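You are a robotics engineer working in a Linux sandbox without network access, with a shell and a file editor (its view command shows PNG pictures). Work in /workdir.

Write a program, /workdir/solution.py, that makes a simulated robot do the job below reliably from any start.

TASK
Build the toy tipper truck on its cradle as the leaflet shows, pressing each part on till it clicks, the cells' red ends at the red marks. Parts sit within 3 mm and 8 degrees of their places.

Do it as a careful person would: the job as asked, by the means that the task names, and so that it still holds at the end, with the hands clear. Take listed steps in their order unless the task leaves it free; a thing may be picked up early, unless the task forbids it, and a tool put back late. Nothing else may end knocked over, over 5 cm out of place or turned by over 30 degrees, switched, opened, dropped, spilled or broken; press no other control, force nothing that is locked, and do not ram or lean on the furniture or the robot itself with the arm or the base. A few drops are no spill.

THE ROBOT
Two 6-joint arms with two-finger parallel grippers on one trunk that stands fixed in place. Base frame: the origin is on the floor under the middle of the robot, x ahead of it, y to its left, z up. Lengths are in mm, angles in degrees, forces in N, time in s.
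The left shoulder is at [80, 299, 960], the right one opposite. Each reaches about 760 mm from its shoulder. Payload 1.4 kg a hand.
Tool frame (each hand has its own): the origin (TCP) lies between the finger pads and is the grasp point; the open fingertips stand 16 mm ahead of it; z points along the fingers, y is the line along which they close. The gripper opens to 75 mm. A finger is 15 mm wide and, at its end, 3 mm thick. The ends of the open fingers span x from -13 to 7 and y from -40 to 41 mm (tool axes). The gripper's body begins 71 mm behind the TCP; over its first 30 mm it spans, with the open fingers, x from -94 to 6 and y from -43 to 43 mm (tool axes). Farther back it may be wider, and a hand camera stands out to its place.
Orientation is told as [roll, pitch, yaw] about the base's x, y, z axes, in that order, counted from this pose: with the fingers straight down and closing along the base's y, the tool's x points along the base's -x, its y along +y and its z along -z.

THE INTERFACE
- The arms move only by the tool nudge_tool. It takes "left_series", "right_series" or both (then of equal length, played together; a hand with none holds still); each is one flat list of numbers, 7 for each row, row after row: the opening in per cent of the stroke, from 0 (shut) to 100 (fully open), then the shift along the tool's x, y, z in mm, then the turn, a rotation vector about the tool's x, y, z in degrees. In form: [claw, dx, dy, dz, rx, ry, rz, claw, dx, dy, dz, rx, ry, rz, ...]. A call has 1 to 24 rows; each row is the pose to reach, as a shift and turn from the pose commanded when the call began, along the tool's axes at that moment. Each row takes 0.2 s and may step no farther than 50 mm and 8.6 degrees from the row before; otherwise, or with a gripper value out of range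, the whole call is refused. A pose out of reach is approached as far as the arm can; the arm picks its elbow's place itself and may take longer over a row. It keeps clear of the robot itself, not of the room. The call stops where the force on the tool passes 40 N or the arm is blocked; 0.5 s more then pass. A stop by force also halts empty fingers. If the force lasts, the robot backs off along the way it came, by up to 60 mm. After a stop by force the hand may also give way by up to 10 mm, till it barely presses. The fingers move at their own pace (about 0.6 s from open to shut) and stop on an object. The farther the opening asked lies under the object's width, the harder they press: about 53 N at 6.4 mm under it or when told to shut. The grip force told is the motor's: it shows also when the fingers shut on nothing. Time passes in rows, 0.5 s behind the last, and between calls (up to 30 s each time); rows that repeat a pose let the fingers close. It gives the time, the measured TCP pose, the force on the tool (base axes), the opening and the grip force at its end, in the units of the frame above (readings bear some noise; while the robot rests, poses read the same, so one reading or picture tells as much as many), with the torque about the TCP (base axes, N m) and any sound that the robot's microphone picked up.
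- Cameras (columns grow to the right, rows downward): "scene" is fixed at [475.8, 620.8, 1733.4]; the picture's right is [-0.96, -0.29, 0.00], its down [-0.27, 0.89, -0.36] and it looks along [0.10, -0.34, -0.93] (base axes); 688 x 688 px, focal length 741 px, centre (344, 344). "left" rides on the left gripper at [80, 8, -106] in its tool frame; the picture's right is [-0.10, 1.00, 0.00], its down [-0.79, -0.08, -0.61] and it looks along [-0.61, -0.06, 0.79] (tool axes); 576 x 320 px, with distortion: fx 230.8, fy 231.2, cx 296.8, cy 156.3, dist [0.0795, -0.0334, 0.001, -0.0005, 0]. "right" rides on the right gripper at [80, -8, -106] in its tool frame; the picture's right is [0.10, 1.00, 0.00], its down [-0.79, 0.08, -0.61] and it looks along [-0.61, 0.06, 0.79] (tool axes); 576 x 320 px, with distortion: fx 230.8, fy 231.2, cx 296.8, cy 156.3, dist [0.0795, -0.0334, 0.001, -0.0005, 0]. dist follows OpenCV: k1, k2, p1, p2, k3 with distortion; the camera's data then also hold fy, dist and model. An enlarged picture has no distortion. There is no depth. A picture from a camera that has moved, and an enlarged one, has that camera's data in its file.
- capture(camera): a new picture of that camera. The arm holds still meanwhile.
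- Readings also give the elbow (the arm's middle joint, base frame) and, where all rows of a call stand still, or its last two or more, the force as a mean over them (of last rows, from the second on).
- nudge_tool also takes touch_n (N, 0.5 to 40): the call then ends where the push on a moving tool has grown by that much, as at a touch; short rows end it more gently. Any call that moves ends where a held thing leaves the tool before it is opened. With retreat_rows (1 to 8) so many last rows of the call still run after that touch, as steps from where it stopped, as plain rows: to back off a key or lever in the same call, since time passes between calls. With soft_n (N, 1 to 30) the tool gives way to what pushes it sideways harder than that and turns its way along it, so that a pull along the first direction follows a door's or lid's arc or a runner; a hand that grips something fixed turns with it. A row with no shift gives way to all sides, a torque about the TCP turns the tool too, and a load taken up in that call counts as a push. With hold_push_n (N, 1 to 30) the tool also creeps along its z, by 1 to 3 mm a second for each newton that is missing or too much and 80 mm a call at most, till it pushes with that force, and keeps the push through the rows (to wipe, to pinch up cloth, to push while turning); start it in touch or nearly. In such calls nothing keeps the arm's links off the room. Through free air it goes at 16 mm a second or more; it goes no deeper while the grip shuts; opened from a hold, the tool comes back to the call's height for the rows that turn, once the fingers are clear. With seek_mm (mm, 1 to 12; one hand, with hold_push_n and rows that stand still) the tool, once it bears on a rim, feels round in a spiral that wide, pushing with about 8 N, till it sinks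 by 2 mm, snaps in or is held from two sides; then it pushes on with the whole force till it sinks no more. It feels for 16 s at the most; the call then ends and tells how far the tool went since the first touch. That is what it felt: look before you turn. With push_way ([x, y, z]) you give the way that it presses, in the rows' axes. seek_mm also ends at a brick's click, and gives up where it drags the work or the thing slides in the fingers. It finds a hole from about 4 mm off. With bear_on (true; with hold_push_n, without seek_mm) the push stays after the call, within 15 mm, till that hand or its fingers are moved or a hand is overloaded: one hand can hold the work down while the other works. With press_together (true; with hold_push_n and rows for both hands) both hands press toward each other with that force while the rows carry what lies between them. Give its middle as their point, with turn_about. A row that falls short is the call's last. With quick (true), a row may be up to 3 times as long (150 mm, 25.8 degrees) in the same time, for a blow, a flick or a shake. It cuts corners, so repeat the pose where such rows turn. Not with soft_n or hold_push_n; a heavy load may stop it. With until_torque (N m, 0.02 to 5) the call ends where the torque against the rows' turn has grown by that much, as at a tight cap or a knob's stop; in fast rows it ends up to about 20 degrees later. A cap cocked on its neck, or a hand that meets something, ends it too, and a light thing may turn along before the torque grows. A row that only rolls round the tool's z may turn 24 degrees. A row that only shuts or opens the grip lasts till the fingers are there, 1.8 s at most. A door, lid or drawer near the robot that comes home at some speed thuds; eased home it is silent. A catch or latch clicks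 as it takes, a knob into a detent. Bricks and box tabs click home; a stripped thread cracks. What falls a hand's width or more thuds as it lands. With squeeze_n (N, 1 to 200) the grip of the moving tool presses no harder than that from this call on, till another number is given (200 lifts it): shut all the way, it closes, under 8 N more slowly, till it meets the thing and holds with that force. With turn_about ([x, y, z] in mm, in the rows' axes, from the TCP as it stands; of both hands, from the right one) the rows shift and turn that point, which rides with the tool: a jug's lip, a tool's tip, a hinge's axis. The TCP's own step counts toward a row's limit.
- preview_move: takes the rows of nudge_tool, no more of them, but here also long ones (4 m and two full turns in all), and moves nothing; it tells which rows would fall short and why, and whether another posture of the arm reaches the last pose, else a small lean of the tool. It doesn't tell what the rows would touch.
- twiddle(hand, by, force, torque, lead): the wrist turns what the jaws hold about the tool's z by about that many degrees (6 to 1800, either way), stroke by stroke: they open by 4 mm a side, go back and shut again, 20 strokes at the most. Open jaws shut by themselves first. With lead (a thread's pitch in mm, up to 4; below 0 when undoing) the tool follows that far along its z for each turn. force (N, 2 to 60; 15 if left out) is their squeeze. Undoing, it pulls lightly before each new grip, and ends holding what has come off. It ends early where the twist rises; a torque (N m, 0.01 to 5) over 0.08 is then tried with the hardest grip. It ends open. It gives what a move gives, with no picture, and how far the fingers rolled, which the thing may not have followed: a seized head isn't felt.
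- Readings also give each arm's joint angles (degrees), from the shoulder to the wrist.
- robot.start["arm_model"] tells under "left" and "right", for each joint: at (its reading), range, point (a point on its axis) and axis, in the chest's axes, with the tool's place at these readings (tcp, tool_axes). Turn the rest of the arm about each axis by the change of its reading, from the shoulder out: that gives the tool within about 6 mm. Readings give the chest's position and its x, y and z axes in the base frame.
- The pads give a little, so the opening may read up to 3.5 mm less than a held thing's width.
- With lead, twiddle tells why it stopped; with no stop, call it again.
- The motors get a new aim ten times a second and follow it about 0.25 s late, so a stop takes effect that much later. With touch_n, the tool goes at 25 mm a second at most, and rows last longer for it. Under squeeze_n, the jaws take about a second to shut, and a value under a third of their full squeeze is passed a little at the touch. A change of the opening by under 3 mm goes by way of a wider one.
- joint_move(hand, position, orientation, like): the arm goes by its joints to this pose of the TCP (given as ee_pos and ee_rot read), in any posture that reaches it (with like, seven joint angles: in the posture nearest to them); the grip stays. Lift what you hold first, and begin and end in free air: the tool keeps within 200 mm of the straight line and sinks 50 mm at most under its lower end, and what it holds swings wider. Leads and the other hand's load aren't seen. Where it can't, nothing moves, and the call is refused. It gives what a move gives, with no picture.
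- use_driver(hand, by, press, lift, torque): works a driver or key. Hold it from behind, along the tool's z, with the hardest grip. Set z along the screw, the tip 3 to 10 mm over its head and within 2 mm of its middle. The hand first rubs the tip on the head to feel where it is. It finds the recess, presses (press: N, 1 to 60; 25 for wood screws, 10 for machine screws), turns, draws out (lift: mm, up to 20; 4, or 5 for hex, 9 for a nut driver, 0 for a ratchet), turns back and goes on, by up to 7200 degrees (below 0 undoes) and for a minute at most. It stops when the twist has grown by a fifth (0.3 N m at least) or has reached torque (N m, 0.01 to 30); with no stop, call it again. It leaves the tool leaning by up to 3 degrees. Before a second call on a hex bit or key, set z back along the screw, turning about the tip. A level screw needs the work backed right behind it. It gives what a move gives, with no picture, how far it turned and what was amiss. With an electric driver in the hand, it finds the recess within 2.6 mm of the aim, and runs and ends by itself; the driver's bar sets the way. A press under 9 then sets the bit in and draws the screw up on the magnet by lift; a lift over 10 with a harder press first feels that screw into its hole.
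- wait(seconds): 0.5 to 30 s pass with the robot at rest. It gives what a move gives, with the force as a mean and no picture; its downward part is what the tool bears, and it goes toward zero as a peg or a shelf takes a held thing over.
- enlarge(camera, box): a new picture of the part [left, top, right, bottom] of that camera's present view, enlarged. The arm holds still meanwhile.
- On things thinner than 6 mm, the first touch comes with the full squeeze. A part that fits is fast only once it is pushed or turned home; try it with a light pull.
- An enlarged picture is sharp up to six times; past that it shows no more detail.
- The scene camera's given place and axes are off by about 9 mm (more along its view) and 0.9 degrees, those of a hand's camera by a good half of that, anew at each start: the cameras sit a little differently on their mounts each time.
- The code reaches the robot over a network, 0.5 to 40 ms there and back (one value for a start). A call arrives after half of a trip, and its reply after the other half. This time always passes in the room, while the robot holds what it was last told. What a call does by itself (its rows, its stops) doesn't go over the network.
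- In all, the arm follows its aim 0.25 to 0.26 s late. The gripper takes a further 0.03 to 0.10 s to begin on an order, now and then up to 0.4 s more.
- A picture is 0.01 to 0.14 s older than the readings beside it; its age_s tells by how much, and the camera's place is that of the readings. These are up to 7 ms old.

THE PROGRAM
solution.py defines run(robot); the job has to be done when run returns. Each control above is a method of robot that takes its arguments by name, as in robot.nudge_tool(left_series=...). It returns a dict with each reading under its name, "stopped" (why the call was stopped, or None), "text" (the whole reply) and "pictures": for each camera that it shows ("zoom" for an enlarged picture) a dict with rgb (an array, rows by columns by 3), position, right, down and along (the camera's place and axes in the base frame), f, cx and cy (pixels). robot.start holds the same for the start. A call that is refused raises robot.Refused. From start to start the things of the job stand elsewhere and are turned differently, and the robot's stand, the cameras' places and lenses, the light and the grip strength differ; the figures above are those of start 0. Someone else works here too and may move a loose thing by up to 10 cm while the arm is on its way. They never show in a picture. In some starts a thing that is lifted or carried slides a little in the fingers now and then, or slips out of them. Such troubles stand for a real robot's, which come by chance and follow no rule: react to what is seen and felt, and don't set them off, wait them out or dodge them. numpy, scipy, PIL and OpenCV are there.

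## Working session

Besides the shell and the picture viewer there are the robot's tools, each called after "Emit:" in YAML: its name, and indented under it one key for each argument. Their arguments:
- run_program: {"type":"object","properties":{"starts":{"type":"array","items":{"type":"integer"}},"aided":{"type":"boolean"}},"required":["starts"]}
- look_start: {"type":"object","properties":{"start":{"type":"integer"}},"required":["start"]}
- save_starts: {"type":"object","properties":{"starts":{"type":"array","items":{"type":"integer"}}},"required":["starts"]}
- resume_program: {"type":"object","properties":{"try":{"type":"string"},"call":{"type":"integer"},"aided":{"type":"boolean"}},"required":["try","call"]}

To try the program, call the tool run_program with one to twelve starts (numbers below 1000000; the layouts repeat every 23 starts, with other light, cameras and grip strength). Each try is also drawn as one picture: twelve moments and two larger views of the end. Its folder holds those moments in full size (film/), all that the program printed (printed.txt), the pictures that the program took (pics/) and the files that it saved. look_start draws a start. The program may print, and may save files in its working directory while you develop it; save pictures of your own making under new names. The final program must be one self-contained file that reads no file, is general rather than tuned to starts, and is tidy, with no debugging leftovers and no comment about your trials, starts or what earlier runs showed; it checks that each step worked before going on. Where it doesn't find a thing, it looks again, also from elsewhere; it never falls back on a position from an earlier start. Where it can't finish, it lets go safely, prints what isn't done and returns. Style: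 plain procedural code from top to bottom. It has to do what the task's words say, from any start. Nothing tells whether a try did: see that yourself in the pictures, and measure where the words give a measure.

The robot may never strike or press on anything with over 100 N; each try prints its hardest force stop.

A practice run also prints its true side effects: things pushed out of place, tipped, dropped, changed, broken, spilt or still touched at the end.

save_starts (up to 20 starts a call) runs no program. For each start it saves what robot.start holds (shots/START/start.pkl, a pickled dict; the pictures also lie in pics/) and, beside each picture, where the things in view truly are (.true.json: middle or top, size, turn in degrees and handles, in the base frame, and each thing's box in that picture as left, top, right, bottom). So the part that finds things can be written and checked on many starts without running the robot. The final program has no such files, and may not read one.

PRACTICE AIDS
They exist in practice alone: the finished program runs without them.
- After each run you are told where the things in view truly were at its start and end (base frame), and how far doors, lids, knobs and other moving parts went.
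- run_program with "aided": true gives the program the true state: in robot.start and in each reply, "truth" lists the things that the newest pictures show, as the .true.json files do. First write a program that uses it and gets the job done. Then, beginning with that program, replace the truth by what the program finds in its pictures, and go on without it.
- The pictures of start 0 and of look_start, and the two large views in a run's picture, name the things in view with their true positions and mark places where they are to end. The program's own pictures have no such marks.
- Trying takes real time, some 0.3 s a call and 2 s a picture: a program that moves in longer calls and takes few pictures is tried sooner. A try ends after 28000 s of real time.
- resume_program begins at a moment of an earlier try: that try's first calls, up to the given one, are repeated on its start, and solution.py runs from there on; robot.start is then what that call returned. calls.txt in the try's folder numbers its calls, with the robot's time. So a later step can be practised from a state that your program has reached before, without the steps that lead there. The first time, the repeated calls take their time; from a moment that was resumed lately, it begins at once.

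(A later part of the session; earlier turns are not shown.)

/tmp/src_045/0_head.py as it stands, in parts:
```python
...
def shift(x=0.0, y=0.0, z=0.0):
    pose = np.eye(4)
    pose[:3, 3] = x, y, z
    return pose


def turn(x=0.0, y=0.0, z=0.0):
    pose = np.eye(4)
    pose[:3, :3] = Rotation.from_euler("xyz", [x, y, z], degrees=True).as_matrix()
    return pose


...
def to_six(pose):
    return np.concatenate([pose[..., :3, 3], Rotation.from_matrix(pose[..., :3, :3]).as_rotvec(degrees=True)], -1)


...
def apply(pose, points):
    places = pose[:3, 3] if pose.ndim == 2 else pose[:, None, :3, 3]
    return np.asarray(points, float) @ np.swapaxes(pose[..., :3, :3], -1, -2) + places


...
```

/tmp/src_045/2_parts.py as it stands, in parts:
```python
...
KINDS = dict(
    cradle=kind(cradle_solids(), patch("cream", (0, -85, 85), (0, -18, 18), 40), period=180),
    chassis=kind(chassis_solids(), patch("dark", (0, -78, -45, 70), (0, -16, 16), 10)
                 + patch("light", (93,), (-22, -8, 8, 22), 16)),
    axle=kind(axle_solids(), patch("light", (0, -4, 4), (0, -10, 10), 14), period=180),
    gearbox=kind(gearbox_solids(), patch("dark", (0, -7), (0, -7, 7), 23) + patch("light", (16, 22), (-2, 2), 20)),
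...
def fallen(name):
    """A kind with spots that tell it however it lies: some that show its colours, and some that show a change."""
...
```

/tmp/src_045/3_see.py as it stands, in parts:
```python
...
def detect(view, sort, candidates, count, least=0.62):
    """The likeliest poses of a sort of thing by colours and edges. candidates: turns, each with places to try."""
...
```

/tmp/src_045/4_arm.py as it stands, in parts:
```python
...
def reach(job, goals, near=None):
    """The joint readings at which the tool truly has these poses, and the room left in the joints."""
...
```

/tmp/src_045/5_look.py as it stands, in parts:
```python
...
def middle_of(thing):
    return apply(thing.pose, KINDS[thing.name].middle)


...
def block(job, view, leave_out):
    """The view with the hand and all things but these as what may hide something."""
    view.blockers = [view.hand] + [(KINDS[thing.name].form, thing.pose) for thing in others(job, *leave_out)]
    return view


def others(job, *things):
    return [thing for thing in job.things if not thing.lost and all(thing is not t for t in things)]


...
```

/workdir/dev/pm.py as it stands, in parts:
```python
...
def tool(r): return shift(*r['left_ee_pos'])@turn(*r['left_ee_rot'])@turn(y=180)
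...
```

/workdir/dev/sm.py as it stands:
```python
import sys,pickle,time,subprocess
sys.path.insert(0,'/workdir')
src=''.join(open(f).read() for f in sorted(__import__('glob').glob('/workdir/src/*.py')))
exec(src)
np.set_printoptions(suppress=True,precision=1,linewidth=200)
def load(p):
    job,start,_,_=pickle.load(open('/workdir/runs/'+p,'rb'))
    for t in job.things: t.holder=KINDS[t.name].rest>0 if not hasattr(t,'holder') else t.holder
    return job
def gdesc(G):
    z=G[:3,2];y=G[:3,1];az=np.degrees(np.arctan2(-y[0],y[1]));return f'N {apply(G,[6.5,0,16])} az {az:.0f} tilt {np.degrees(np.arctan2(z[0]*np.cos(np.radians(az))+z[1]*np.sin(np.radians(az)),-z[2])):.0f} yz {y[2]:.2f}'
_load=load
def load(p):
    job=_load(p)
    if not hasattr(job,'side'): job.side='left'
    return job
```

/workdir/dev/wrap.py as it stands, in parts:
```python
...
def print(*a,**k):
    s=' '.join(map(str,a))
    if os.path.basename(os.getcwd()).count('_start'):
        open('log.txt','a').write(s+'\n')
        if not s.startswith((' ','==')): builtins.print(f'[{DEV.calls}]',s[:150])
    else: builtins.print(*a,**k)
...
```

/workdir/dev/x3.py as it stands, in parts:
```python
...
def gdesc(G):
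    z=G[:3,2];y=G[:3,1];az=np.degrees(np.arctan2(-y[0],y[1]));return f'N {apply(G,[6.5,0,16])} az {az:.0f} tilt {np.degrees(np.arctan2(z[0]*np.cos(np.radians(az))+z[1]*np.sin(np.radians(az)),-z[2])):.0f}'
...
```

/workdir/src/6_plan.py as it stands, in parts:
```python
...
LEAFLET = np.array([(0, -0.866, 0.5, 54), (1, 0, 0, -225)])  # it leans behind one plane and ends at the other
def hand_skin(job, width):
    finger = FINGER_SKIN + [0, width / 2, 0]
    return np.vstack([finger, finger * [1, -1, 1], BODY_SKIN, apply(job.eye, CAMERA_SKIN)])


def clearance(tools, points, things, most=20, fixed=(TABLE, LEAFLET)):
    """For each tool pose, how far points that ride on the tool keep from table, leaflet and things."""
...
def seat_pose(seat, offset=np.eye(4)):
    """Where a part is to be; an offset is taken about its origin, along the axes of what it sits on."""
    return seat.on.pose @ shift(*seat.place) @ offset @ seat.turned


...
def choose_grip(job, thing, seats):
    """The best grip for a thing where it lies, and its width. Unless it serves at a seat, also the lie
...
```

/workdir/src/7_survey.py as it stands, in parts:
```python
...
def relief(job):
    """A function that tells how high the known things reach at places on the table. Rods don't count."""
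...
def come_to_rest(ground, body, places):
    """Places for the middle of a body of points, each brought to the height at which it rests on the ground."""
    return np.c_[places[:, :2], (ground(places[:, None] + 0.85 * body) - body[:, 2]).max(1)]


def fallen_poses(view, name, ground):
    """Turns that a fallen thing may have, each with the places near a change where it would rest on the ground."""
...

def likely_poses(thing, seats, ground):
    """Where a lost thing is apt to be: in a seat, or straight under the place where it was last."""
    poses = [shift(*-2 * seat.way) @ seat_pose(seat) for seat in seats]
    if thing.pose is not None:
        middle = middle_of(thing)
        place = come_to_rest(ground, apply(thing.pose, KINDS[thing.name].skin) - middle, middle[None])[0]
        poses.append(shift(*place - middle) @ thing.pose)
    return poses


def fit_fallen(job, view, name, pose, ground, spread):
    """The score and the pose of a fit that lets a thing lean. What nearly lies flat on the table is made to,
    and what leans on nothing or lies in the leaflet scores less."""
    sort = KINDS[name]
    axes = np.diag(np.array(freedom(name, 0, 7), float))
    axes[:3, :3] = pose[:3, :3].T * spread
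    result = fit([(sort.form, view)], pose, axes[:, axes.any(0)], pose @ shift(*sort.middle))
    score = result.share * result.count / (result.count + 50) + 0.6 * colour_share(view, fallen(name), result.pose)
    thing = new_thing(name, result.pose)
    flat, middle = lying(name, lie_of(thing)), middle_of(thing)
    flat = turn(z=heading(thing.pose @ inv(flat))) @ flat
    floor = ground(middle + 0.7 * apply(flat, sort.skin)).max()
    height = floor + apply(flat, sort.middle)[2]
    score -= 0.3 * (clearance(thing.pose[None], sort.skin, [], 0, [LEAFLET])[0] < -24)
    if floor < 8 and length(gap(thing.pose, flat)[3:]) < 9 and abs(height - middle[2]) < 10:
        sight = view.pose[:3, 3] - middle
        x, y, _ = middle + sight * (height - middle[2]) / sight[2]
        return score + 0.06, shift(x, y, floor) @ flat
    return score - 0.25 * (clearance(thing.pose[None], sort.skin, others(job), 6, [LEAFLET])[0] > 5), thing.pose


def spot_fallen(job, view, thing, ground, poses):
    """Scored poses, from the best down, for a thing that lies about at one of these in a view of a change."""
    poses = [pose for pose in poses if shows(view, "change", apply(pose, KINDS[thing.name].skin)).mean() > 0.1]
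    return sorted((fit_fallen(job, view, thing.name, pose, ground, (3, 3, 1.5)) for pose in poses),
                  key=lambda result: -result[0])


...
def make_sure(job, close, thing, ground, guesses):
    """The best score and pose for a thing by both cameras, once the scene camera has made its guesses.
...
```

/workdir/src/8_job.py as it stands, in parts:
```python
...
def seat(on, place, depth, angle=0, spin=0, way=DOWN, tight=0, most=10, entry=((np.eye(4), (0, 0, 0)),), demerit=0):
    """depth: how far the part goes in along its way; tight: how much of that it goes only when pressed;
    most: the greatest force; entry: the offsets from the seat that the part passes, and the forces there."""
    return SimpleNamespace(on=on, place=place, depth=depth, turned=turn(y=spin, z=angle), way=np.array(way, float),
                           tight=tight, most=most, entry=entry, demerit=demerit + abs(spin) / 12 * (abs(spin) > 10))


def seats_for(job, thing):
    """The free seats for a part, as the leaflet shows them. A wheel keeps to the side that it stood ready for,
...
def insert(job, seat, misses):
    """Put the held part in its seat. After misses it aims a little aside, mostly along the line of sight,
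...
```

```bash
cd /workdir; cat > /tmp/u7.py <<'EOF'
exec(open('/workdir/dev/pv.py').read())
job,close,over,thing,guesses,truth=pickle.load(open('runs/045_start92/ms0509.pk','rb'))
thing.guessed=[];ground=relief(job);seats=seats_for(job,thing)
block(job,close,[]);block(job,over,[])
poses = detect(close, fallen(thing.name), fallen_poses(close, thing.name, ground), 10, 0.3)
g = spot_fallen(job, close, thing, ground, poses + likely_poses(thing, seats, ground))
print([ (round(float(s),2),p[:3,3].round().tolist(),round(p[2,1],1)) for s,p in g])
look_over=lambda job,p:over
s,p=make_sure(job,close,thing,ground,g);print(s,to_six(p))
for P in (shift(48,44,22)@turn(z=181),shift(60,50,22)@turn(z=181),shift(60,40,22)@turn(z=170),shift(0,46,22)@turn(z=181),shift(-50,45,22)@turn(z=181),shift(90,45,22)@turn(z=181),shift(60,52,23)@turn(x=-25)@turn(z=180),shift(60,45,21)@turn(x=40)@turn(z=180),shift(60,52,17)@turn(x=-60)@turn(z=180)):
    thing.pose=P;thing.lost=False;t0=time.time()
    try:
        g,w,lie=choose_grip(job,thing,seats);tool=P@g;q,room=reach(job,tool)
        print(to_six(P),w,gdesc(tool),lie,'elbow',q[2].round(),'clear',clearance(tool[None],hand_skin(job,w+6),others(job,thing),9),f'{time.time()-t0:.0f}s')
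    except Trouble as e: print(to_six(P),e)
EOF
python3 /tmp/u7.py
```

```text
[(0.91, [32.0, 24.0, 90.0], np.float64(0.4)), (0.88, [28.0, 31.0, 76.0], np.float64(0.5)), (0.86, [50.0, 58.0, 23.0], np.float64(0.5)), (0.77, [62.0, 44.0, 23.0], np.float64(0.3)), (0.77, [36.0, 43.0, 52.0], np.float64(0.5)), (0.76, [40.0, 46.0, 46.0], np.float64(0.5)), (0.74, [22.0, 40.0, 58.0], np.float64(0.5)), (0.66, [34.0, 57.0, 23.0], np.float64(0.5)), (0.61, [44.0, 18.0, 83.0], np.float64(0.3)), (0.5, [58.0, 48.0, 22.0], np.float64(-0.1)), (0.38, [56.0, 35.0, 49.0], np.float64(-0.2)), (0.33, [53.0, 85.0, 23.0], np.float64(0.5)), (0.24, [58.0, 35.0, 49.0], np.float64(-0.1)), (0.22, [58.0, 37.0, 49.0], np.float64(-0.1))]
1.3791462930288012 [ 49.9  57.6  22.9   0.4 -42.5 174. ]
[  48.   44.   22.   -0.   -0. -179.] 44 N [47.9 47.  17. ] az 91 tilt 24 yz 0.00 (0, 0) elbow 39.0 clear [-1.1] 2s
[  60.   50.   22.   -0.   -0. -179.] 44 N [59.9 53.  17. ] az 91 tilt 24 yz 0.00 None elbow 39.0 clear [3.3] 1s
[ 60.  40.  22.   0.   0. 170.] 44 N [60. 40. 17.] az 80 tilt 20 yz 0.00 (0, 0) elbow 28.0 clear [-3.] 3s
[   0.   46.   22.   -0.   -0. -179.] 44 N [ 0. 46. 17.] az 91 tilt 28 yz 0.00 (0, 0) elbow 29.0 clear [-1.7] 2s
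[ -50.   45.   22.   -0.   -0. -179.] 44 N [-50.1  53.4  13.8] az 91 tilt 48 yz 0.00 (0, 0) elbow 57.0 clear [-5.1] 2s
[  90.   45.   22.   -0.   -0. -179.] 44 N [89.9 48.  17. ] az 91 tilt 20 yz 0.00 (0, 0) elbow 40.0 clear [-0.5] 2s
[ 60.   52.   23.   -0.   39.  175.7] 44 N [60.  54.9 16.1] az 90 tilt 27 yz 0.00 (0, 0) elbow 48.0 clear [2.2] 2s
[ 60.   45.   21.    0.  -61.6 169.1] 44 N [60.  47.7 19.7] az 90 tilt 22 yz 0.00 (0, 0) elbow 35.0 clear [2.] 2s
[ 60.   52.   17.   -0.   90.  155.9] 44 N [60.  47.7 10. ] az 90 tilt 21 yz -0.00 (90, 0) elbow 31.0 clear [-0.4] 1s
```

```bash
cd /workdir; python3 - <<'EOF'
import sys; sys.path.insert(0,'/workdir/dev'); from ed import *
fn('7_survey.py','likely_poses','''def likely_poses(thing, seats, ground):
    """Where a lost thing is apt to be: in a seat, or round about under the place where it was last."""
    poses = [shift(*-2 * seat.way) @ seat_pose(seat) for seat in seats]
    if thing.pose is not None:
        middle, around = middle_of(thing), np.mgrid[-27:28:9, -9:10:9, 0:1].reshape(3, -1).T
        places = come_to_rest(ground, apply(thing.pose, KINDS[thing.name].skin) - middle, middle + around)
        poses += [shift(*place - middle) @ thing.pose for place in places]
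    return poses
''')
sub('7_survey.py','''    return score - 0.25 * (clearance(thing.pose[None], sort.skin, others(job), 6, [LEAFLET])[0] > 5), thing.pose''',
'''    return score - 0.25 * (abs(clearance(thing.pose[None], sort.skin, others(job), 6, [LEAFLET])[0]) > 5), thing.pose''')
sub('7_survey.py','''and what leans on nothing or lies in the leaflet scores less.''','''and what leans on nothing or lies within something scores less.''')
EOF
sed -n '/^def best_apart/,/^def /p' src/*.py; sed -n '/^def distance/,/^def /p' src/*.py; sed -i 's/^for P in .*/for P in ():/' /tmp/u7.py; time python3 /tmp/u7.py; ls runs/0[34]*/ms*.pk | wc -l; ls /tmp/*.py | tr '\n' ' '
```

```text
def best_apart(results, least=13):
    """Scored poses from the best down, without those that lie at the place of a better one."""
    chosen = []
    for score, pose in sorted(results, key=lambda result: -result[0]):
        if all(length((pose - other)[:2, 3]) >= least for _, other in chosen):
            chosen.append((score, pose))
    return chosen


# ---------------------------------------------------------------- the arm

JOINTS = [0, 1, 3, 4, 5, 6]
STIFFNESS = np.array([80, 80, 80, 10, 10, 10])  # N m for each radian
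SLIDING = np.array([0.2, 0.95, 0.7, 0.55, 0.33, 0.3])  # how far friction holds a moving joint behind its command
STICKING = np.array([0.3, 1.2, 1.25, 0.9, 0.5, 0.45])  # and a resting one
STROKE = 75
BENT = 32  # with the elbow straighter than this, the arm moves coarsely and its readings mislead
DOWN = np.array([0.0, 0, -1])


class Trouble(Exception):
    """A step went otherwise than it should."""


def make_arm(start, side):
def distance(points, form, most):
    """How far points lie outside a shape (below 0: inside), told up to a greatest distance."""
    result = np.full(points.shape[:-1], float(most))
    near = ((points > form.corners.min(0) - most) & (points < form.corners.max(0) + most)).all(-1)
    points, least = points[near], result[near]
    for solid, planes in zip(form.solids, form.planes):
        outside = length(np.maximum(solid.min(0) - points, points - solid.max(0)).clip(0))
        some = np.flatnonzero(outside <= least.clip(0))
        apart = (points[some] @ planes[:, :3].T + planes[:, 3]).max(1)
        least[some] = np.minimum(least[some], np.where(apart > 0, np.maximum(apart, outside[some]), apart))
    result[near] = least
    return result


def edge_points(form, eye, spacing):
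[(0.91, [32.0, 24.0, 90.0], np.float64(0.4)), (0.88, [28.0, 31.0, 76.0], np.float64(0.5)), (0.83, [49.0, 45.0, 22.0], np.float64(-0.0)), (0.81, [49.0, 45.0, 22.0], np.float64(-0.0)), (0.78, [50.0, 46.0, 21.0], np.float64(-0.0)), (0.77, [62.0, 44.0, 23.0], np.float64(0.3)), (0.77, [36.0, 43.0, 52.0], np.float64(0.5)), (0.76, [40.0, 46.0, 46.0], np.float64(0.5)), (0.75, [49.0, 44.0, 23.0], np.float64(0.0)), (0.74, [22.0, 40.0, 58.0], np.float64(0.5)), (0.65, [32.0, 51.0, 21.0], np.float64(-0.2)), (0.64, [46.0, 49.0, 21.0], np.float64(-0.1)), (0.61, [50.0, 58.0, 23.0], np.float64(0.5)), (0.61, [44.0, 18.0, 83.0], np.float64(0.3)), (0.53, [58.0, 49.0, 21.0], np.float64(-0.2)), (0.5, [34.0, 42.0, 69.0], np.float64(-0.1)), (0.5, [58.0, 48.0, 22.0], np.float64(-0.1)), (0.43, [40.0, 44.0, 66.0], np.float64(-0.1)), (0.41, [34.0, 57.0, 23.0], np.float64(0.5)), (0.38, [56.0, 35.0, 49.0], np.float64(-0.2)), (0.38, [32.0, 48.0, 22.0], np.float64(-0.1)), (0.31, [66.0, 52.0, 21.0], np.float64(-0.2)), (0.31, [61.0, 34.0, 22.0], np.float64(-0.0)), (0.24, [58.0, 35.0, 49.0], np.float64(-0.1)), (0.22, [58.0, 37.0, 49.0], np.float64(-0.1)), (0.09, [77.0, 54.0, 22.0], np.float64(0.0)), (0.08, [53.0, 85.0, 23.0], np.float64(0.5)), (0.04, [84.0, 55.0, 22.0], np.float64(-0.0)), (0.01, [70.0, 46.0, 22.0], np.float64(-0.0)), (-0.0, [70.0, 34.0, 22.0], np.float64(-0.0)), (-0.15, [77.0, 47.0, 22.0], np.float64(0.1))]
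1.5604484354903405 [  48.3   44.1   21.5  -15.6   -0.1 -178. ]
63
/tmp/a.py /tmp/bed.py /tmp/bed3.py /tmp/c1.py /tmp/c2.py /tmp/crop.py /tmp/d1.py /tmp/dry.py /tmp/e.py /tmp/e1.py /tmp/e2.py /tmp/e3.py /tmp/e4.py /tmp/fr.py /tmp/fr2.py /tmp/g1.py /tmp/g2.py /tmp/g3.py /tmp/g4.py /tmp/g5.py /tmp/h.py /tmp/h1.py /tmp/h2.py /tmp/h3.py /tmp/h4.py /tmp/h5.py /tmp/h6.py /tmp/h7.py /tmp/kal.py /tmp/kal2.py /tmp/lf.py /tmp/p1.py /tmp/p2.py /tmp/p3.py /tmp/p4.py /tmp/p5.py /tmp/p6.py /tmp/pp.py /tmp/q.py /tmp/r1.py /tmp/r2.py /tmp/sf.py /tmp/sh.py /tmp/slid.py /tmp/st.py /tmp/t1.py /tmp/t10.py /tmp/t2.py /tmp/t3.py /tmp/t4.py /tmp/t5.py /tmp/t6.py /tmp/t7.py /tmp/t8.py /tmp/t9.py /tmp/u1.py /tmp/u2.py /tmp/u3.py /tmp/u4.py /tmp/u5.py /tmp/u6.py /tmp/u7.py /tmp/v1.py /tmp/w.py /tmp/wh.py /tmp/ws.py 
real	0m15.003s
user	0m18.864s
sys	0m0.289s
```

```bash
cd /workdir && ls && wc -l src/*.py && cat dev/f2.py dev/plans.py dev/r.py && cat build.py
```

```text
build.py
dev
lg.sh
m.sh
mont.py
pics
runs
shots
sm.sh
solution.py
src
start0
v
    73 src/0_head.py
    99 src/1_shapes.py
   212 src/2_parts.py
   278 src/3_see.py
   219 src/4_arm.py
   157 src/5_look.py
   284 src/6_plan.py
   289 src/7_survey.py
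   496 src/8_job.py
    74 src/9_run.py
  2181 total
import traceback
START=int(os.path.basename(os.getcwd()).split('_start')[-1]) if '_start' in os.getcwd() else -1
PLAN=PLANS.get(START,{})
DEV.rng=np.random.default_rng(START%1000+7*SEED)
def force_askew(job):
    top=[p for p in truck(job) if p.name in ("chassis","cover","cab","bed")][-1]
    poses,widths,demerits=grips(top.name);best=(merit(rate(job,top,top.pose@poses,widths,8))-demerits).argmax()
    grasp(job,top,poses[best],widths[best],50)
    d=DEV.rng.uniform((-5,4,-4),(5,8,4))*[1,DEV.rng.choice([-1,1]),1]
    t=tool_pose(job);up=shift(z=10)@t;glide(job,up);glide(job,shift(d[0],d[1])@turn(z=d[2])@up);glide(job,shift(d[0],d[1],3)@turn(z=d[2])@t)
    print('FORCED ASKEW',d);job.held=None;jaws(job,STROKE);rise(job);place_truck(job,shift(z=SEATED))
def force_pull(job,name):
    t=[p for p in truck(job) if p.name==name][0];s=t.seat
    poses,widths,demerits=grips(name);best=(merit(rate(job,t,t.pose@poses,widths,8))-demerits).argmax()
    keep=t.pose.copy();grasp(job,t,poses[best],widths[best],50)
    glide(job,shift(*-30*s.way)@tool_pose(job));print('FORCED PULL popped',job.popped);job.held=None;jaws(job,STROKE);rise(job);t.pose=keep
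_m2=mount
def mount(job,t):
    if DEV.calls>PLAN.get('cap',1500): raise Trouble('total cap')
    DEV.cap=DEV.calls+PLAN.get('each',400)
    try: _m2(job,t)
    except TimeoutError: raise Trouble('part cap')
    except Trouble: raise
    except Exception: print(' '+traceback.format_exc());raise Trouble('crash')
    finally: DEV.cap=1e9
    key=t.name+str(sum(o.fitted and o.name==t.name for o in job.things))
    act=PLAN.pop(key,None) if t.fitted else None
    try:
        if act=='askew': force_askew(job)
        elif act=='stop': raise Trouble('planned stop')
        elif act: force_pull(job,act)
    except Trouble as e:
        if act=='stop': raise
        print('FORCE FAILED',e);job.held=None;recover(job,[])
_cg=choose_grip
def choose_grip(job,t,seats):
    try: return _cg(job,t,seats)
    except Trouble:
        checkpoint(job,f'stuck{DEV.calls}');t.stuck=getattr(t,'stuck',0)+1
        if t.stuck>3: raise TimeoutError('stuck')
        raise
SEED=1
PLANS={76:{'cover1':'askew','cab1':'askew'},78:{'wheel2':'wheel','beacon1':'askew'},80:{'axle1':'askew','wheel4':'askew'}}
def run(robot): _run(Proxy(robot))
import sys,glob
src=''.join(open(f).read() for f in sorted(glob.glob('/workdir/src/*.py')))
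if len(sys.argv)>1:
    src+='\n\n'+open('/workdir/dev/wrap.py').read()+'\n'
    for a in sys.argv[1:]: src+=(open(a).read() if a.endswith('.py') else a)+'\n'
open('/workdir/solution.py','w').write(src.rstrip()+'\n')
compile(src,'s','exec')
```

```bash
cd /workdir && cat src/8_job.py src/9_run.py
```

```text
# ---------------------------------------------------------------- handling the parts

TRIES = 48
SEATED = 40  # the height of the chassis in the cradle
BAD_MARK = -2.5
FORCES = (3, 6, 10, 14)
ASIDE = np.array([(0, 0), (1.3, 0), (-1.3, 0), (2.6, 0), (0, 1.2), (0, -1.2), (-2.6, 0)])


def seat(on, place, depth, angle=0, spin=0, way=DOWN, tight=0, most=10, entry=((np.eye(4), (0, 0, 0)),), demerit=0):
    """depth: how far the part goes in along its way; tight: how much of that it goes only when pressed;
    most: the greatest force; entry: the offsets from the seat that the part passes, and the forces there."""
    return SimpleNamespace(on=on, place=place, depth=depth, turned=turn(y=spin, z=angle), way=np.array(way, float),
                           tight=tight, most=most, entry=entry, demerit=demerit + abs(spin) / 12 * (abs(spin) > 10))


def seats_for(job, thing):
    """The free seats for a part, as the leaflet shows them. A wheel keeps to the side that it stood ready for,
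    and the seats of a side are filled in such an order that no wheel hides the hardest one."""
    name, on = thing.name, {part.name: part for part in truck(job)}
    chassis = on.get("chassis")
    low_end_first = [(shift(-3, 0, 4) @ turn(y=8), (0, 0, -1)), (shift(1, 0, 3) @ turn(y=8), (2, 0, -2)),
                     (shift(1, 0, 3) @ turn(y=8), (5, 0, -2)), (np.eye(4), (4, 0, -3))]
    a_little_high = [(shift(z=0.4), (0, 0, 0))]  # the truck gives way upward, but not downward
    a_little_ahead = [(shift(0.7), (0, 0, 0))]
    leaning_in = [(shift(z=3.5) @ turn(x=8), (0, 0, 0))]  # within easier reach; the part drops level once let go
    seats = dict(
        chassis=[seat(on["cradle"], (0, 0, SEATED), 7, most=6)],
        axle=[seat(chassis, (60, 0, 3), 10, angle, most=6, entry=a_little_ahead) for angle in (0, 180)],
        gearbox=[seat(chassis, (-62, 0, 3), 10), seat(chassis, (-62, 0, 3), 10, most=3, entry=leaning_in, demerit=2.3)],
        cell=[seat(chassis, (10.5, y, 16), 7, angle, most=14, entry=low_end_first)
              for y, angle in ((-10.6, 0), (10.6, 180))],
        cover=[seat(chassis, (10.5, 0, 7), 10, angle, entry=a_little_ahead) for angle in (0, 180)],
        wheel=[seat(chassis, (x, -37, 10), 10, 0, spin, (0, 1, 0), tight=8, most=14, entry=a_little_high)
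               for x in (60, -62) for spin in (0, 14, 24)]
        + [seat(chassis, (x, 37, 10), 10, 180, spin, (0, -1, 0), tight=8, most=10, entry=a_little_high)
           for x in (-62, 60) for spin in (0, -2, -4)],
        cab=[seat(chassis, (66, 0, 18), 7)],
        bed=[seat(chassis, (-30, 0, 28), 7)],
        beacon=[seat(on.get("cab"), (-5, 0, 50), 6, bearing(job, np.zeros(3)), most=6)])[name]
    seats = [s for s in seats if all(length((seat_pose(s) - t.pose)[:3, 3]) > 5 for t in truck(job) if t.name == name)]
    if name != "wheel":
        return seats
    seats = [s for s in seats if s.place == next(other.place for other in seats if other.way @ s.way > 0)]
    ready = thing.home if thing.taken else thing.pose
    return [s for s in seats if ready is not None and s.way @ ready[:3, 1] > 0] or seats


def seat_under(thing, seats):
    """The seat that a part lies in, but for the last push."""
    for seat in seats:
        off = gap(seat_pose(seat), thing.pose)
        if thing.name in AXES:
            axis = AXES[thing.name]
            off[3:] = np.degrees(seat_pose(seat)[:3, axis] - thing.pose[:3, axis])
        along, angle = (2, 2.5) if thing.name == "chassis" else (max(seat.tight, 4.5), 9)
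        if length(np.cross(off[:3], seat.way)) < 2.5 and abs(off[:3] @ seat.way) < along and length(off[3:]) < angle:
            return seat
    return None


def find(job, thing):
    """The pose at which the hand's camera sees a loose thing. In the robot's plans the thing keeps its height,
    which is known better than the hand's. For what the truck hides, the scene camera's word is taken."""
    view = look(job, corners([thing], 14))
    lean = min(0.8 + 0.5 * np.degrees(length(turn(*lie_of(thing))[2, :3] - thing.pose[2, :3])), 4)
    yaw = 4 * (not on_end(thing.name, thing.pose))
    doubtful = lie_of(thing) == UPRIGHT and thing.name not in AXES and (thing.sought or not thing.taken)
    result, *turned = (locate(job, view, thing, (6, 6, 2.5, lean, lean, yaw), shift(*middle_of(thing)), pose)
                       for pose in (ways_round(thing.name, thing.pose) if doubtful else [thing.pose]))
    result = max([result] + [other for other in turned if other.share > result.share + 0.1], key=lambda r: r.share)
    if result.share * min(result.count / 50, 1) < (0.25 if thing.name in ("chassis", "gearbox") else 0.33):
        if (thing.sought or result.count < 15) and locate_hand(job, look(job, corners(truck(job)))):
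            return thing.pose
        thing.lost = True
        raise Trouble(f"the {thing.name} isn't where it was")
    seen = right_way_round(view, result.pose) if thing.name == "wheel" else result.pose
    thing.pose = shift(z=middle_of(thing)[2] - apply(seen, KINDS[thing.name].middle)[2]) @ seen
    return seen


def opening_for(job, thing, tool, width, spare):
    """An opening that is wider than a thing by so much, or by less where the fingers would lose their room."""
    def room(extra):
        return clearance(tool[None], hand_skin(job, width + extra), others(job, thing))[0]

    extra = 6
    while extra < spare and room(extra + 2) > np.clip(room(6) - 0.5, 1.5, 0.5 + extra / 4):
        extra += 2
    return min(width + extra, STROKE)


def grasp(job, thing, grip, width, squeeze):
    """Close the fingers on a thing. Gives False where it lies so far off that the grip has to be chosen anew."""
    planned = thing.pose @ grip
    height = corners([thing])[:, 2].max() - apply(planned, [6.5, 0, 16])[2]
    jaws(job, opening_for(job, thing, planned, width, 24 if width < 6 else 16))
    travel(job, raised(job, joints_for(job, planned), height + 22))
    goal = find(job, thing) @ grip
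    if abs(gap(goal, planned)).max() > 12:
        return False
    follow(job, line(job, shift(z=height + 14) @ goal, goal, job.joints, 6)[:1])
    allowed = 1.6 if thing.name == "beacon" else 2.6
    for _ in range(4):
        settle(job, goal, DOWN, 0.6 * allowed, 0.6 * allowed)
        planned, goal = goal, find(job, thing) @ grip
        if abs(gap(goal, planned)).max() > 12:
            raise Trouble(f"the {thing.name} was moved")
        if length(gap(goal, tool_pose(job))[:3]) < allowed:
            break
    jaws(job, 0, squeeze_n=squeeze)
    thing.sought = False
    if thing.name == "cover" and job.width > width + 2:  # it lies crosswise: it is nearly square
        thing.pose = ways_round(thing.name, thing.pose)[1]
    if not width - 4 < job.width < width + 2 or job.width < 0.6:
        raise Trouble(f"the fingers didn't close on the {thing.name}")
    if not thing.taken and length((thing.pose - thing.home)[:3, 3]) < 12:
        thing.home = thing.pose.copy()
    off = from_six(to_six(inv(tool_pose(job)) @ goal) * [1, 0, 1, 0, 1, 0])
    job.in_hand = off @ inv(grip if thing.name in AXES else squared(grip))
    job.held, job.held_width, thing.taken, thing.guessed = thing, job.width, True, []
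    return True


def look_at_held(job):
    job.held.pose = tool_pose(job) @ job.in_hand
    locate_held(job, look(job, corners([job.held], 8)))


def rise(job):
    follow(job, [raised(job, job.joints, height) for height in (10, 20, 30, 40)])


def ease_off(job):
    send(job, [job.joints])


def let_go(job, way=DOWN):
    """Open the fingers and lift the hand away. From a wheel on its rod the hand first slides outward,
    since a finger that rubbed on the tyre would lift the truck."""
    thing, width = job.held, job.width
    ease_off(job)
    job.held = None
    jaws(job, opening_for(job, thing, thing.pose @ inv(job.in_hand), width, 14))
    if way[2] == 0:
        glide(job, shift(*-14 * (way + 0.3 * DOWN)) @ tool_pose(job))
        jaws(job, opening_for(job, thing, tool_pose(job), width, 24))
    rise(job)


def press(job, goal, lead, force):
    joints = joints_for(job, goal, job.joints)
    send(job, [joints + lead + push_lead(job, joints, np.array(force, float))], touching=True)


def go_in(job, start, goal, lead):
    send(job, line(job, start, goal, job.joints, 4) + lead, touching=True)


def lower_to(job, place):
    """Set the held thing down at a place that lies under it. With the truck, feel for the cradle's lips."""
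    goal = place @ inv(job.in_hand)
    lead = settle(job, shift(z=9) @ goal, DOWN, 1.2, 3.5)
    go_in(job, shift(z=9) @ goal, goal, lead)
    if job.held.fitted:
        send(job, [job.command], touching=True, hold_push_n=6, seek_mm=6, push_way=(DOWN @ goal[:3, :3]).tolist())
        job.command = job.joints
    else:
        press(job, goal, lead, 2 * DOWN)
    job.held.pose = place.copy()
    let_go(job)


def set_down(job, seats, lie):
    """Put the held thing down in a lie, at a free place from which it can be taken on."""
    place = staging(job, job.held, seats, lie, *present_grip(job))[1][0]
    approach(job, place @ inv(job.in_hand), -27 * DOWN)
    with suppress(Trouble):
        look_at_held(job)
    lower_to(job, place)


def draw_near(job):
    """Slide the held thing over the table toward the arm."""
    toward = (shoulder(job) - job.held.pose[:3, 3]) * [1, 1, 0]
    step = shift(*50 * toward / length(toward))
    job.held.pose = step @ job.held.pose
    glide(job, shift(z=1.5) @ step @ tool_pose(job))
    let_go(job)


def lift(job):
    """Lift the held thing. One that lies on the table is first drawn out from under what overhangs it."""
    points = np.vstack([hand_skin(job, job.width), apply(job.in_hand, KINDS[job.held.name].skin)])
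    way = np.array([shift(z=height) for height in range(1, 48, 3)]) @ tool_pose(job)

    def room(step):
        return clearance(step @ way, points, others(job, job.held), 3, [LEAFLET]).min() - 0.03 * length(step[:3, 3])

    if corners([job.held])[:, 2].min() < 3 and room(shift()) < 2:
        steps = [shift(*far * turn(z=angle)[:3, 0]) for far in (5, 10, 16, 24) for angle in range(0, 360, 45)]
        glide(job, max([shift()] + steps, key=room) @ way[1])
    follow(job, [raised(job, job.joints, 25)])


def take(job, thing, seats):
    """Pick a loose thing up. Gives the lie to set it down in, where it can't go to a seat in this grip."""
    grip, width, lie = choose_grip(job, thing, seats)
    by_the_tips = lie and out_of_reach(job, thing)
    rod = thing.name == "wheel" and seat_under(thing, seats)
    if grasp(job, thing, grip, width, 6 if by_the_tips else 15 if lie and thing.name == "beacon" else 50):
        if by_the_tips:
            return draw_near(job)
        if rod:
            withdraw(job, rod)
        lift(job)
        with suppress(Trouble):
            look_at_held(job)
    return lie


def present_grip(job):
    return inv(job.in_hand)[None], np.array([job.held_width])


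def offer(job, seat, aside):
    """Bring the held part to just before its seat, by eye. Gives that tool pose and the lead that met it."""
    def before(distance):
        return shift(*aside - seat.way * (seat.depth + distance)) @ seat_pose(seat, seat.entry[0][0]) @ inv(job.in_hand)

    if length(gap(before(5), tool_pose(job))[:3]) > 16:
        approach(job, before(5), -7 * seat.way - 9 * DOWN)
        locate_truck(job, look(job, corners(truck(job))))
    lead = None
    for allowed in (0, 1.1, 1.4, 1.8, 99):
        near = corners([job.held], 8)
        view = look(job, np.vstack([near, apply(seat_pose(seat) @ inv(job.held.pose), near)]))
        locate_held(job, view)
        locate_truck(job, view)
        if rate_seats(job, job.held, [seat], *present_grip(job))[0, 0] < BAD_MARK:
            raise Trouble(f"the {job.held.name} lies badly in the fingers")
        miss = gap(before(5), tool_pose(job))
        if length(np.cross(miss[:3], seat.way)) < allowed and length(miss[3:]) < 2 * allowed:
            break
        lead = settle(job, before(5), seat.way, 0.8, 3.5)
    return before(5), lead


def insert(job, seat, misses):
    """Put the held part in its seat. After misses it aims a little aside, mostly along the line of sight,
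    where the eye judges worst. Gives the tool pose at which the part is home, and the lead of the commands."""
    sight = (seat_pose(seat) @ inv(job.in_hand) @ job.eye - seat_pose(seat))[:3, 3]
    across = np.cross(sight, seat.way) / length(np.cross(sight, seat.way))
    aside = ASIDE[misses] @ np.array([np.cross(seat.way, across), across])
    start, lead = offer(job, seat, aside)
    goals = [shift(*aside) @ seat_pose(seat, offset) @ inv(job.in_hand) for offset, _ in seat.entry]
    if seat.tight:
        lead = settle(job, shift(*-seat.tight * seat.way) @ goals[0], seat.way, 0.9, 3, lead)
    else:
        go_in(job, start, goals[0], lead)
    for goal, (_, force) in zip(goals, seat.entry):
        if any(force):
            press(job, goal, lead, force)
    return goals[-1], lead


def press_home(job, seat, goal, lead):
    """Press the held part on, harder and harder, till it clicks or proves to bear on something else.
    A wheel is pressed only as long as the hand keeps in line with the rod, lest it lift or drag the truck."""
    lower = 0
    for force in FORCES:
        miss = gap(goal, tool_pose(job))[:3]
        left, astray = miss @ seat.way, length(np.cross(miss, seat.way))
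        amiss = left > 2.5 or astray > 3.5 if seat.tight else left > seat.depth + 1
        if job.clicked or job.reply["stopped"] or force > seat.most or (force > 6 and amiss):
            break
        lower += 0.7 * min(miss[2], 0) * bool(seat.tight)
        press(job, shift(*[0, 0, lower] - seat.way * max(left - 1.5, 0)) @ goal, lead, force * (seat.way + 0.1 * DOWN))


def how_far_out(job, seat):
    """How far the held part, as the picture shows it, stands off its seat."""
    view, hand = look(job, corners([job.held], 25)), shift(*tool_pose(job)[:3, 3])
    locate_held(job, view)
    seen = fit([(joined(truck(job)), block(job, view, truck(job)))], np.eye(4), (4, 4, 4, 1.2, 1.2, 1.2), hand)
    return length((job.held.pose - seen.pose @ release_pose(seat))[:3, 3])


def withdraw(job, seat):
    """Draw the held part straight back till it is clear of a seat."""
    out = (seat_pose(seat) - tool_pose(job) @ job.in_hand)[:3, 3] @ seat.way
    glide(job, shift(*-seat.way * (seat.depth + 8 - out)) @ tool_pose(job))
    jump(job, job.joints)


def put_in(job, seat, misses):
    """Try once to seat the held part. It stays in the hand if it has missed, unless it clicks after all."""
    thing = job.held
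    press_home(job, seat, *insert(job, seat, misses))
    if not job.clicked and how_far_out(job, seat) > (6 if seat.tight else 3):
        pressed = tool_pose(job)
        ease_off(job)
        if not job.clicked:
            withdraw(job, seat)
        if not job.clicked:
            return
        glide(job, pressed)
    thing.pose = release_pose(seat)
    let_go(job, seat.way)
    if not job.clicked:
        review(job, thing)


def poke(job, thing):
    """Press on the top of a part that lies in its seat, with the shut fingertips."""
    top = dict(cab=(-15, 0, 50), bed=(0, 0, 9.4)).get(thing.name, (0, 0, KINDS[thing.name].high[2]))
    place = apply(thing.pose, top)
    tools = np.array([hand_pose(place, azimuth, tilt) for azimuth in range(90, 181, 30) for tilt in range(20, 60, 10)])
    marks = rate(job, None, shift(z=4) @ tools, np.zeros(len(tools)), 0, DOWN, max(FORCES))
    if marks.max() < BAD_MARK:
        raise Trouble(f"the fingers can't get at the {thing.name}")
    goal = tools[(marks - 3 * length(tools[:, :2, 2])).argmax()]
    jaws(job, 0)
    approach(job, goal, -24 * DOWN)
    lead = settle(job, shift(z=7) @ goal, DOWN, 1.5, 3.5)
    go_in(job, shift(z=7) @ goal, goal, lead)
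    for force in FORCES:
        if not (job.clicked or job.reply["stopped"]):
            press(job, goal, lead, force * DOWN)
    ease_off(job)
    rise(job)


def squeeze_on(job, wheel, seat):
    """Press a wheel that sits on its rod home between the fingers, against the block that carries the rod.
    One finger goes down outside the wheel, the other between that block and the wall on the other side."""
    carrier = min((part for part in truck(job) if part.name in ("axle", "gearbox")),
                  key=lambda part: length((part.pose - wheel.pose)[:3, 3]))
    inner, outer = 17.3, (carrier.pose - wheel.pose)[:3, 3] @ seat.way + 13
    opening = min(inner + outer, STROKE)
    poses, _, demerits = grips(carrier.name)
    tools = shift(*seat.way * (inner - opening / 2)) @ carrier.pose @ poses
    marks = rate(job, None, tools, np.full(len(tools), opening), 0)
    if marks.max() < BAD_MARK:
        raise Trouble("the fingers can't get at the wheel")
    goal = tools[(merit(marks) - demerits).argmax()]
    jaws(job, opening)
    approach(job, goal, -40 * DOWN)
    for height in (22, 0):
        locate_truck(job, look(job, corners(truck(job))))
        settle(job, shift(z=height) @ goal, DOWN, 1.2, 2)
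    jaws(job, 0, squeeze_n=25)
    jaws(job, opening)
    rise(job)


def press_on(job, thing, seat):
    """Press home a part that lies in its seat."""
    return squeeze_on(job, thing, seat) if thing.name == "wheel" else poke(job, thing)


def review(job, thing):
    """See how a part lies that was let go on the truck."""
    jaws(job, STROKE)
    locate_truck(job, look(job, corners(truck(job) + [thing])))
    result = locate(job, look(job, corners([thing], 15)), thing, freedom(thing.name, 3, 3))
    thing.pose, thing.lost = result.pose, result.share < 0.25


def recover(job, seats):
    """After trouble: free the hand and lift it, and trust less in what is known of it."""
    job.doubt[:6, :6] += 0.2 ** 2 * np.eye(6)
    if job.clicked or not job.held:
        job.held, job.opening = None, min(job.width + 10, STROKE)
        send(job, [job.joints])
    for seat in seats:
        if job.held and length((seat_pose(seat) - tool_pose(job) @ job.in_hand)[:3, 3]) < seat.depth + 2:
            with suppress(Trouble):
                withdraw(job, seat)
    rise(job)
    jump(job, job.joints)


def persist(job, step, *arguments):
    """Do a step that needs only a free hand, anew after trouble."""
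    for _ in range(3):
        try:
            return step(job, *arguments)
        except (Trouble, job.robot.Refused) as trouble:
            print(trouble)
            with suppress(Trouble):
                recover(job, [])
    return step(job, *arguments)


def mount(job, thing):
    """Fit one part to the truck: step by step as it lies, with as many tries as it takes, within reason.
    It leaves off, with the hand free, where something seems amiss with the truck itself."""
    lie, misses, troubles, troubled, pokes = None, 0, 0, False, 0
    for _ in range(TRIES):
        seats, amiss = seats_for(job, thing), job.popped or troubles > 2
        try:
            if troubled or (job.clicked and job.held):
                troubled = False
                recover(job, seats)
            elif job.clicked:
                thing.seat = min(seats, key=lambda seat: length((seat_pose(seat) - thing.pose)[:3, 3]))
                thing.pose, thing.lost, thing.fitted, job.clicked = seat_pose(thing.seat), False, True, False
            elif job.held:
                marks = rate_seats(job, thing, seats, *present_grip(job))[:, 0]
                if lie or amiss or marks.max() < BAD_MARK or misses >= len(ASIDE):
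                    set_down(job, seats, lie or UPRIGHT)
                else:
                    put_in(job, seats[marks.argmax()], misses)
                    misses += 1
            elif amiss:
                return
            elif thing.lost:
                seek(job, thing, seats)
                if thing.lost:
                    break
            elif seat_under(thing, seats) and thing.name == "chassis":
                thing.fitted = True
            elif seat_under(thing, seats) and pokes < 2:
                pokes += 1
                press_on(job, thing, seat_under(thing, seats))
                if not job.clicked:
                    review(job, thing)
            else:
                if seat_under(thing, seats) and thing.name == "axle":  # on its side it looks alike, but won't click
                    thing.pose = thing.pose @ shift(z=7) @ turn(y=90) @ shift(z=-7)
                misses, troubles, pokes = 0, 0, 0
                lie = take(job, thing, seats)
        except (Trouble, job.robot.Refused) as trouble:
            print(f"{thing.name}: {trouble}")
            troubles, troubled = troubles + 1, True
        if thing.fitted:
            return
    raise Trouble(f"the {thing.name} can't be {'found' if thing.lost else 'fitted'}")


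# ---------------------------------------------------------------- checking the truck


def pose_askew(job):
    """The pose of the chassis, where the scene camera shows that the truck has come out of its cradle.
    That camera can't tell how far off the truck is, so shifts along its line of sight don't count."""
    parts, sight = truck(job)[1:], job.scene[:3, 3] / length(job.scene[:3, 3])
    sights = [(joined(parts), block(job, look(job, corners(truck(job), 15), "scene"), parts))]
    kept, moved = (fit(sights, np.eye(4), np.c_[np.diag(spread), np.r_[8 * sight, 0, 0, 0]], parts[0].pose)
                   for spread in ((0.5, 1, 0.3, 0.3, 0.2, 0.5), (4, 4, 3, 5, 1.5, 3)))
    far = length(np.cross(apply(moved.pose - np.eye(4), corners(parts[:1])), sight)).max() > 3.2
    if not far or moved.share < max(kept.share + 0.05, 0.3):
        return None
    pose = moved.pose @ parts[0].pose
    return shift(*sight * (SEATED + 3 - pose[2, 3]) / sight[2]) @ pose


def set_right(job):
    """See that the truck sits in its cradle. If it doesn't, take it by its topmost part and set it back."""
    for _ in range(4):
        if job.held:
            place_truck(job, shift(z=SEATED))
            lower_to(job, job.held.pose)
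        step_aside(job)
        pose = pose_askew(job)
        if pose is None:
            return
        top = [part for part in truck(job) if part.name in ("chassis", "cover", "cab", "bed")][-1]
        poses, widths, demerits = grips(top.name)
        try:
            place_truck(job, pose)
            best = (merit(rate(job, top, top.pose @ poses, widths, 8)) - demerits).argmax()
            grasp(job, top, poses[best], widths[best], 50)
        finally:
            place_truck(job, shift(z=SEATED))
    raise Trouble("the truck doesn't sit in its cradle")


def find_loose(job):
    """An earlier part was heard to come off. One that is gone counts as lost; if none is,
    they are pressed in turn till one clicks."""
    view, parts = look(job, corners(truck(job), 15), "scene"), truck(job)[:1:-1]
    results = [locate(job, view, part, freedom(part.name, 1, 1)) for part in parts]
    shares = [result.share if result.count > 60 else 1 for result in results]
    if min(shares, default=1) < 0.2:
        gone, parts = parts[np.argmin(shares)], []
        gone.fitted, gone.lost = False, True
    for part in parts:
        with suppress(Trouble):
            if not job.clicked:
                press_on(job, part, part.seat)
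    job.popped = job.clicked = False
    step_aside(job)


# ---------------------------------------------------------------- the job


def make_job(robot):
    """All that is known of the arm, the cameras and the things, as it stands at the start."""
    job = SimpleNamespace(robot=robot, base=np.eye(4), errors=np.zeros(18), doubt=np.zeros((18, 18)), opening=STROKE,
                          held=None, clicked=False, popped=False, before=None, balance=dict(scene=1, left=1, right=1),
                          things=[new_thing(name) for name in ["cradle"] + PARTS])
    use_arm(job, "left")
    return job


def draw_back(job):
    for side, y in (("right", -250), ("left", 250)):
        take_readings(job, job.robot.joint_move(hand=side, position=[260, y, 1020], orientation=[0, 0, 0],
                                                like=job.robot.start[side + "_joint angles"]))
    jump(job, job.joints)


def find_eye(job):
    for tilt in (40, 30, 50):
        hover(job, (20, -10, 150), 90, tilt)
        if calibrate_eye(job):
            return


def get_ready(job):
    """Take the hands out of the scene camera's way, find the things, and learn the hand's errors."""
    for step in (draw_back, find_cradle, step_aside, spot_lost, find_eye, find_hand):
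        persist(job, step)
    if any(thing.lost for thing in job.things):
        persist(job, survey)
    job.things += [new_thing("holder", shift(*thing.pose[:2, 3])) for thing in others(job) if KINDS[thing.name].rest]


def build_truck(job):
    """Fit the parts in the leaflet's order, and check the truck after each."""
    def rank(thing):
        return PARTS.index(thing.name), not thing.taken, np.inf if thing.lost else thing.pose[:2, 3] @ [1, 0.7]

    for _ in range(len(PARTS) + 6):
        persist(job, set_right if truck(job)[1:] else step_aside)
        if job.popped:
            persist(job, find_loose)
        loose = [thing for thing in job.things if thing.name in PARTS and not thing.fitted]
        if not loose:
            return
        note_table(job, min(loose, key=rank))
        mount(job, min(loose, key=rank))


def leave(job):
    """Put down what the hand still holds, and take the hand away."""
    if job.held and job.held.fitted:
        lower_to(job, job.held.pose)
    if job.held:
        seats = seats_for(job, job.held)
        recover(job, seats)
        if job.held:
            set_down(job, seats, lie_of(job.held))
    if truck(job):
        persist(job, step_aside)


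def run(robot):
    job = make_job(robot)
    for steps in ((get_ready, build_truck), (leave,)):
        try:
            for step in steps:
                step(job)
        except (Trouble, robot.Refused) as trouble:
            print(trouble)
    left = [thing.name for thing in job.things if thing.name in PARTS and not thing.fitted]
    print("Not fitted: " + ", ".join(left) if left else "The truck is built.")
```

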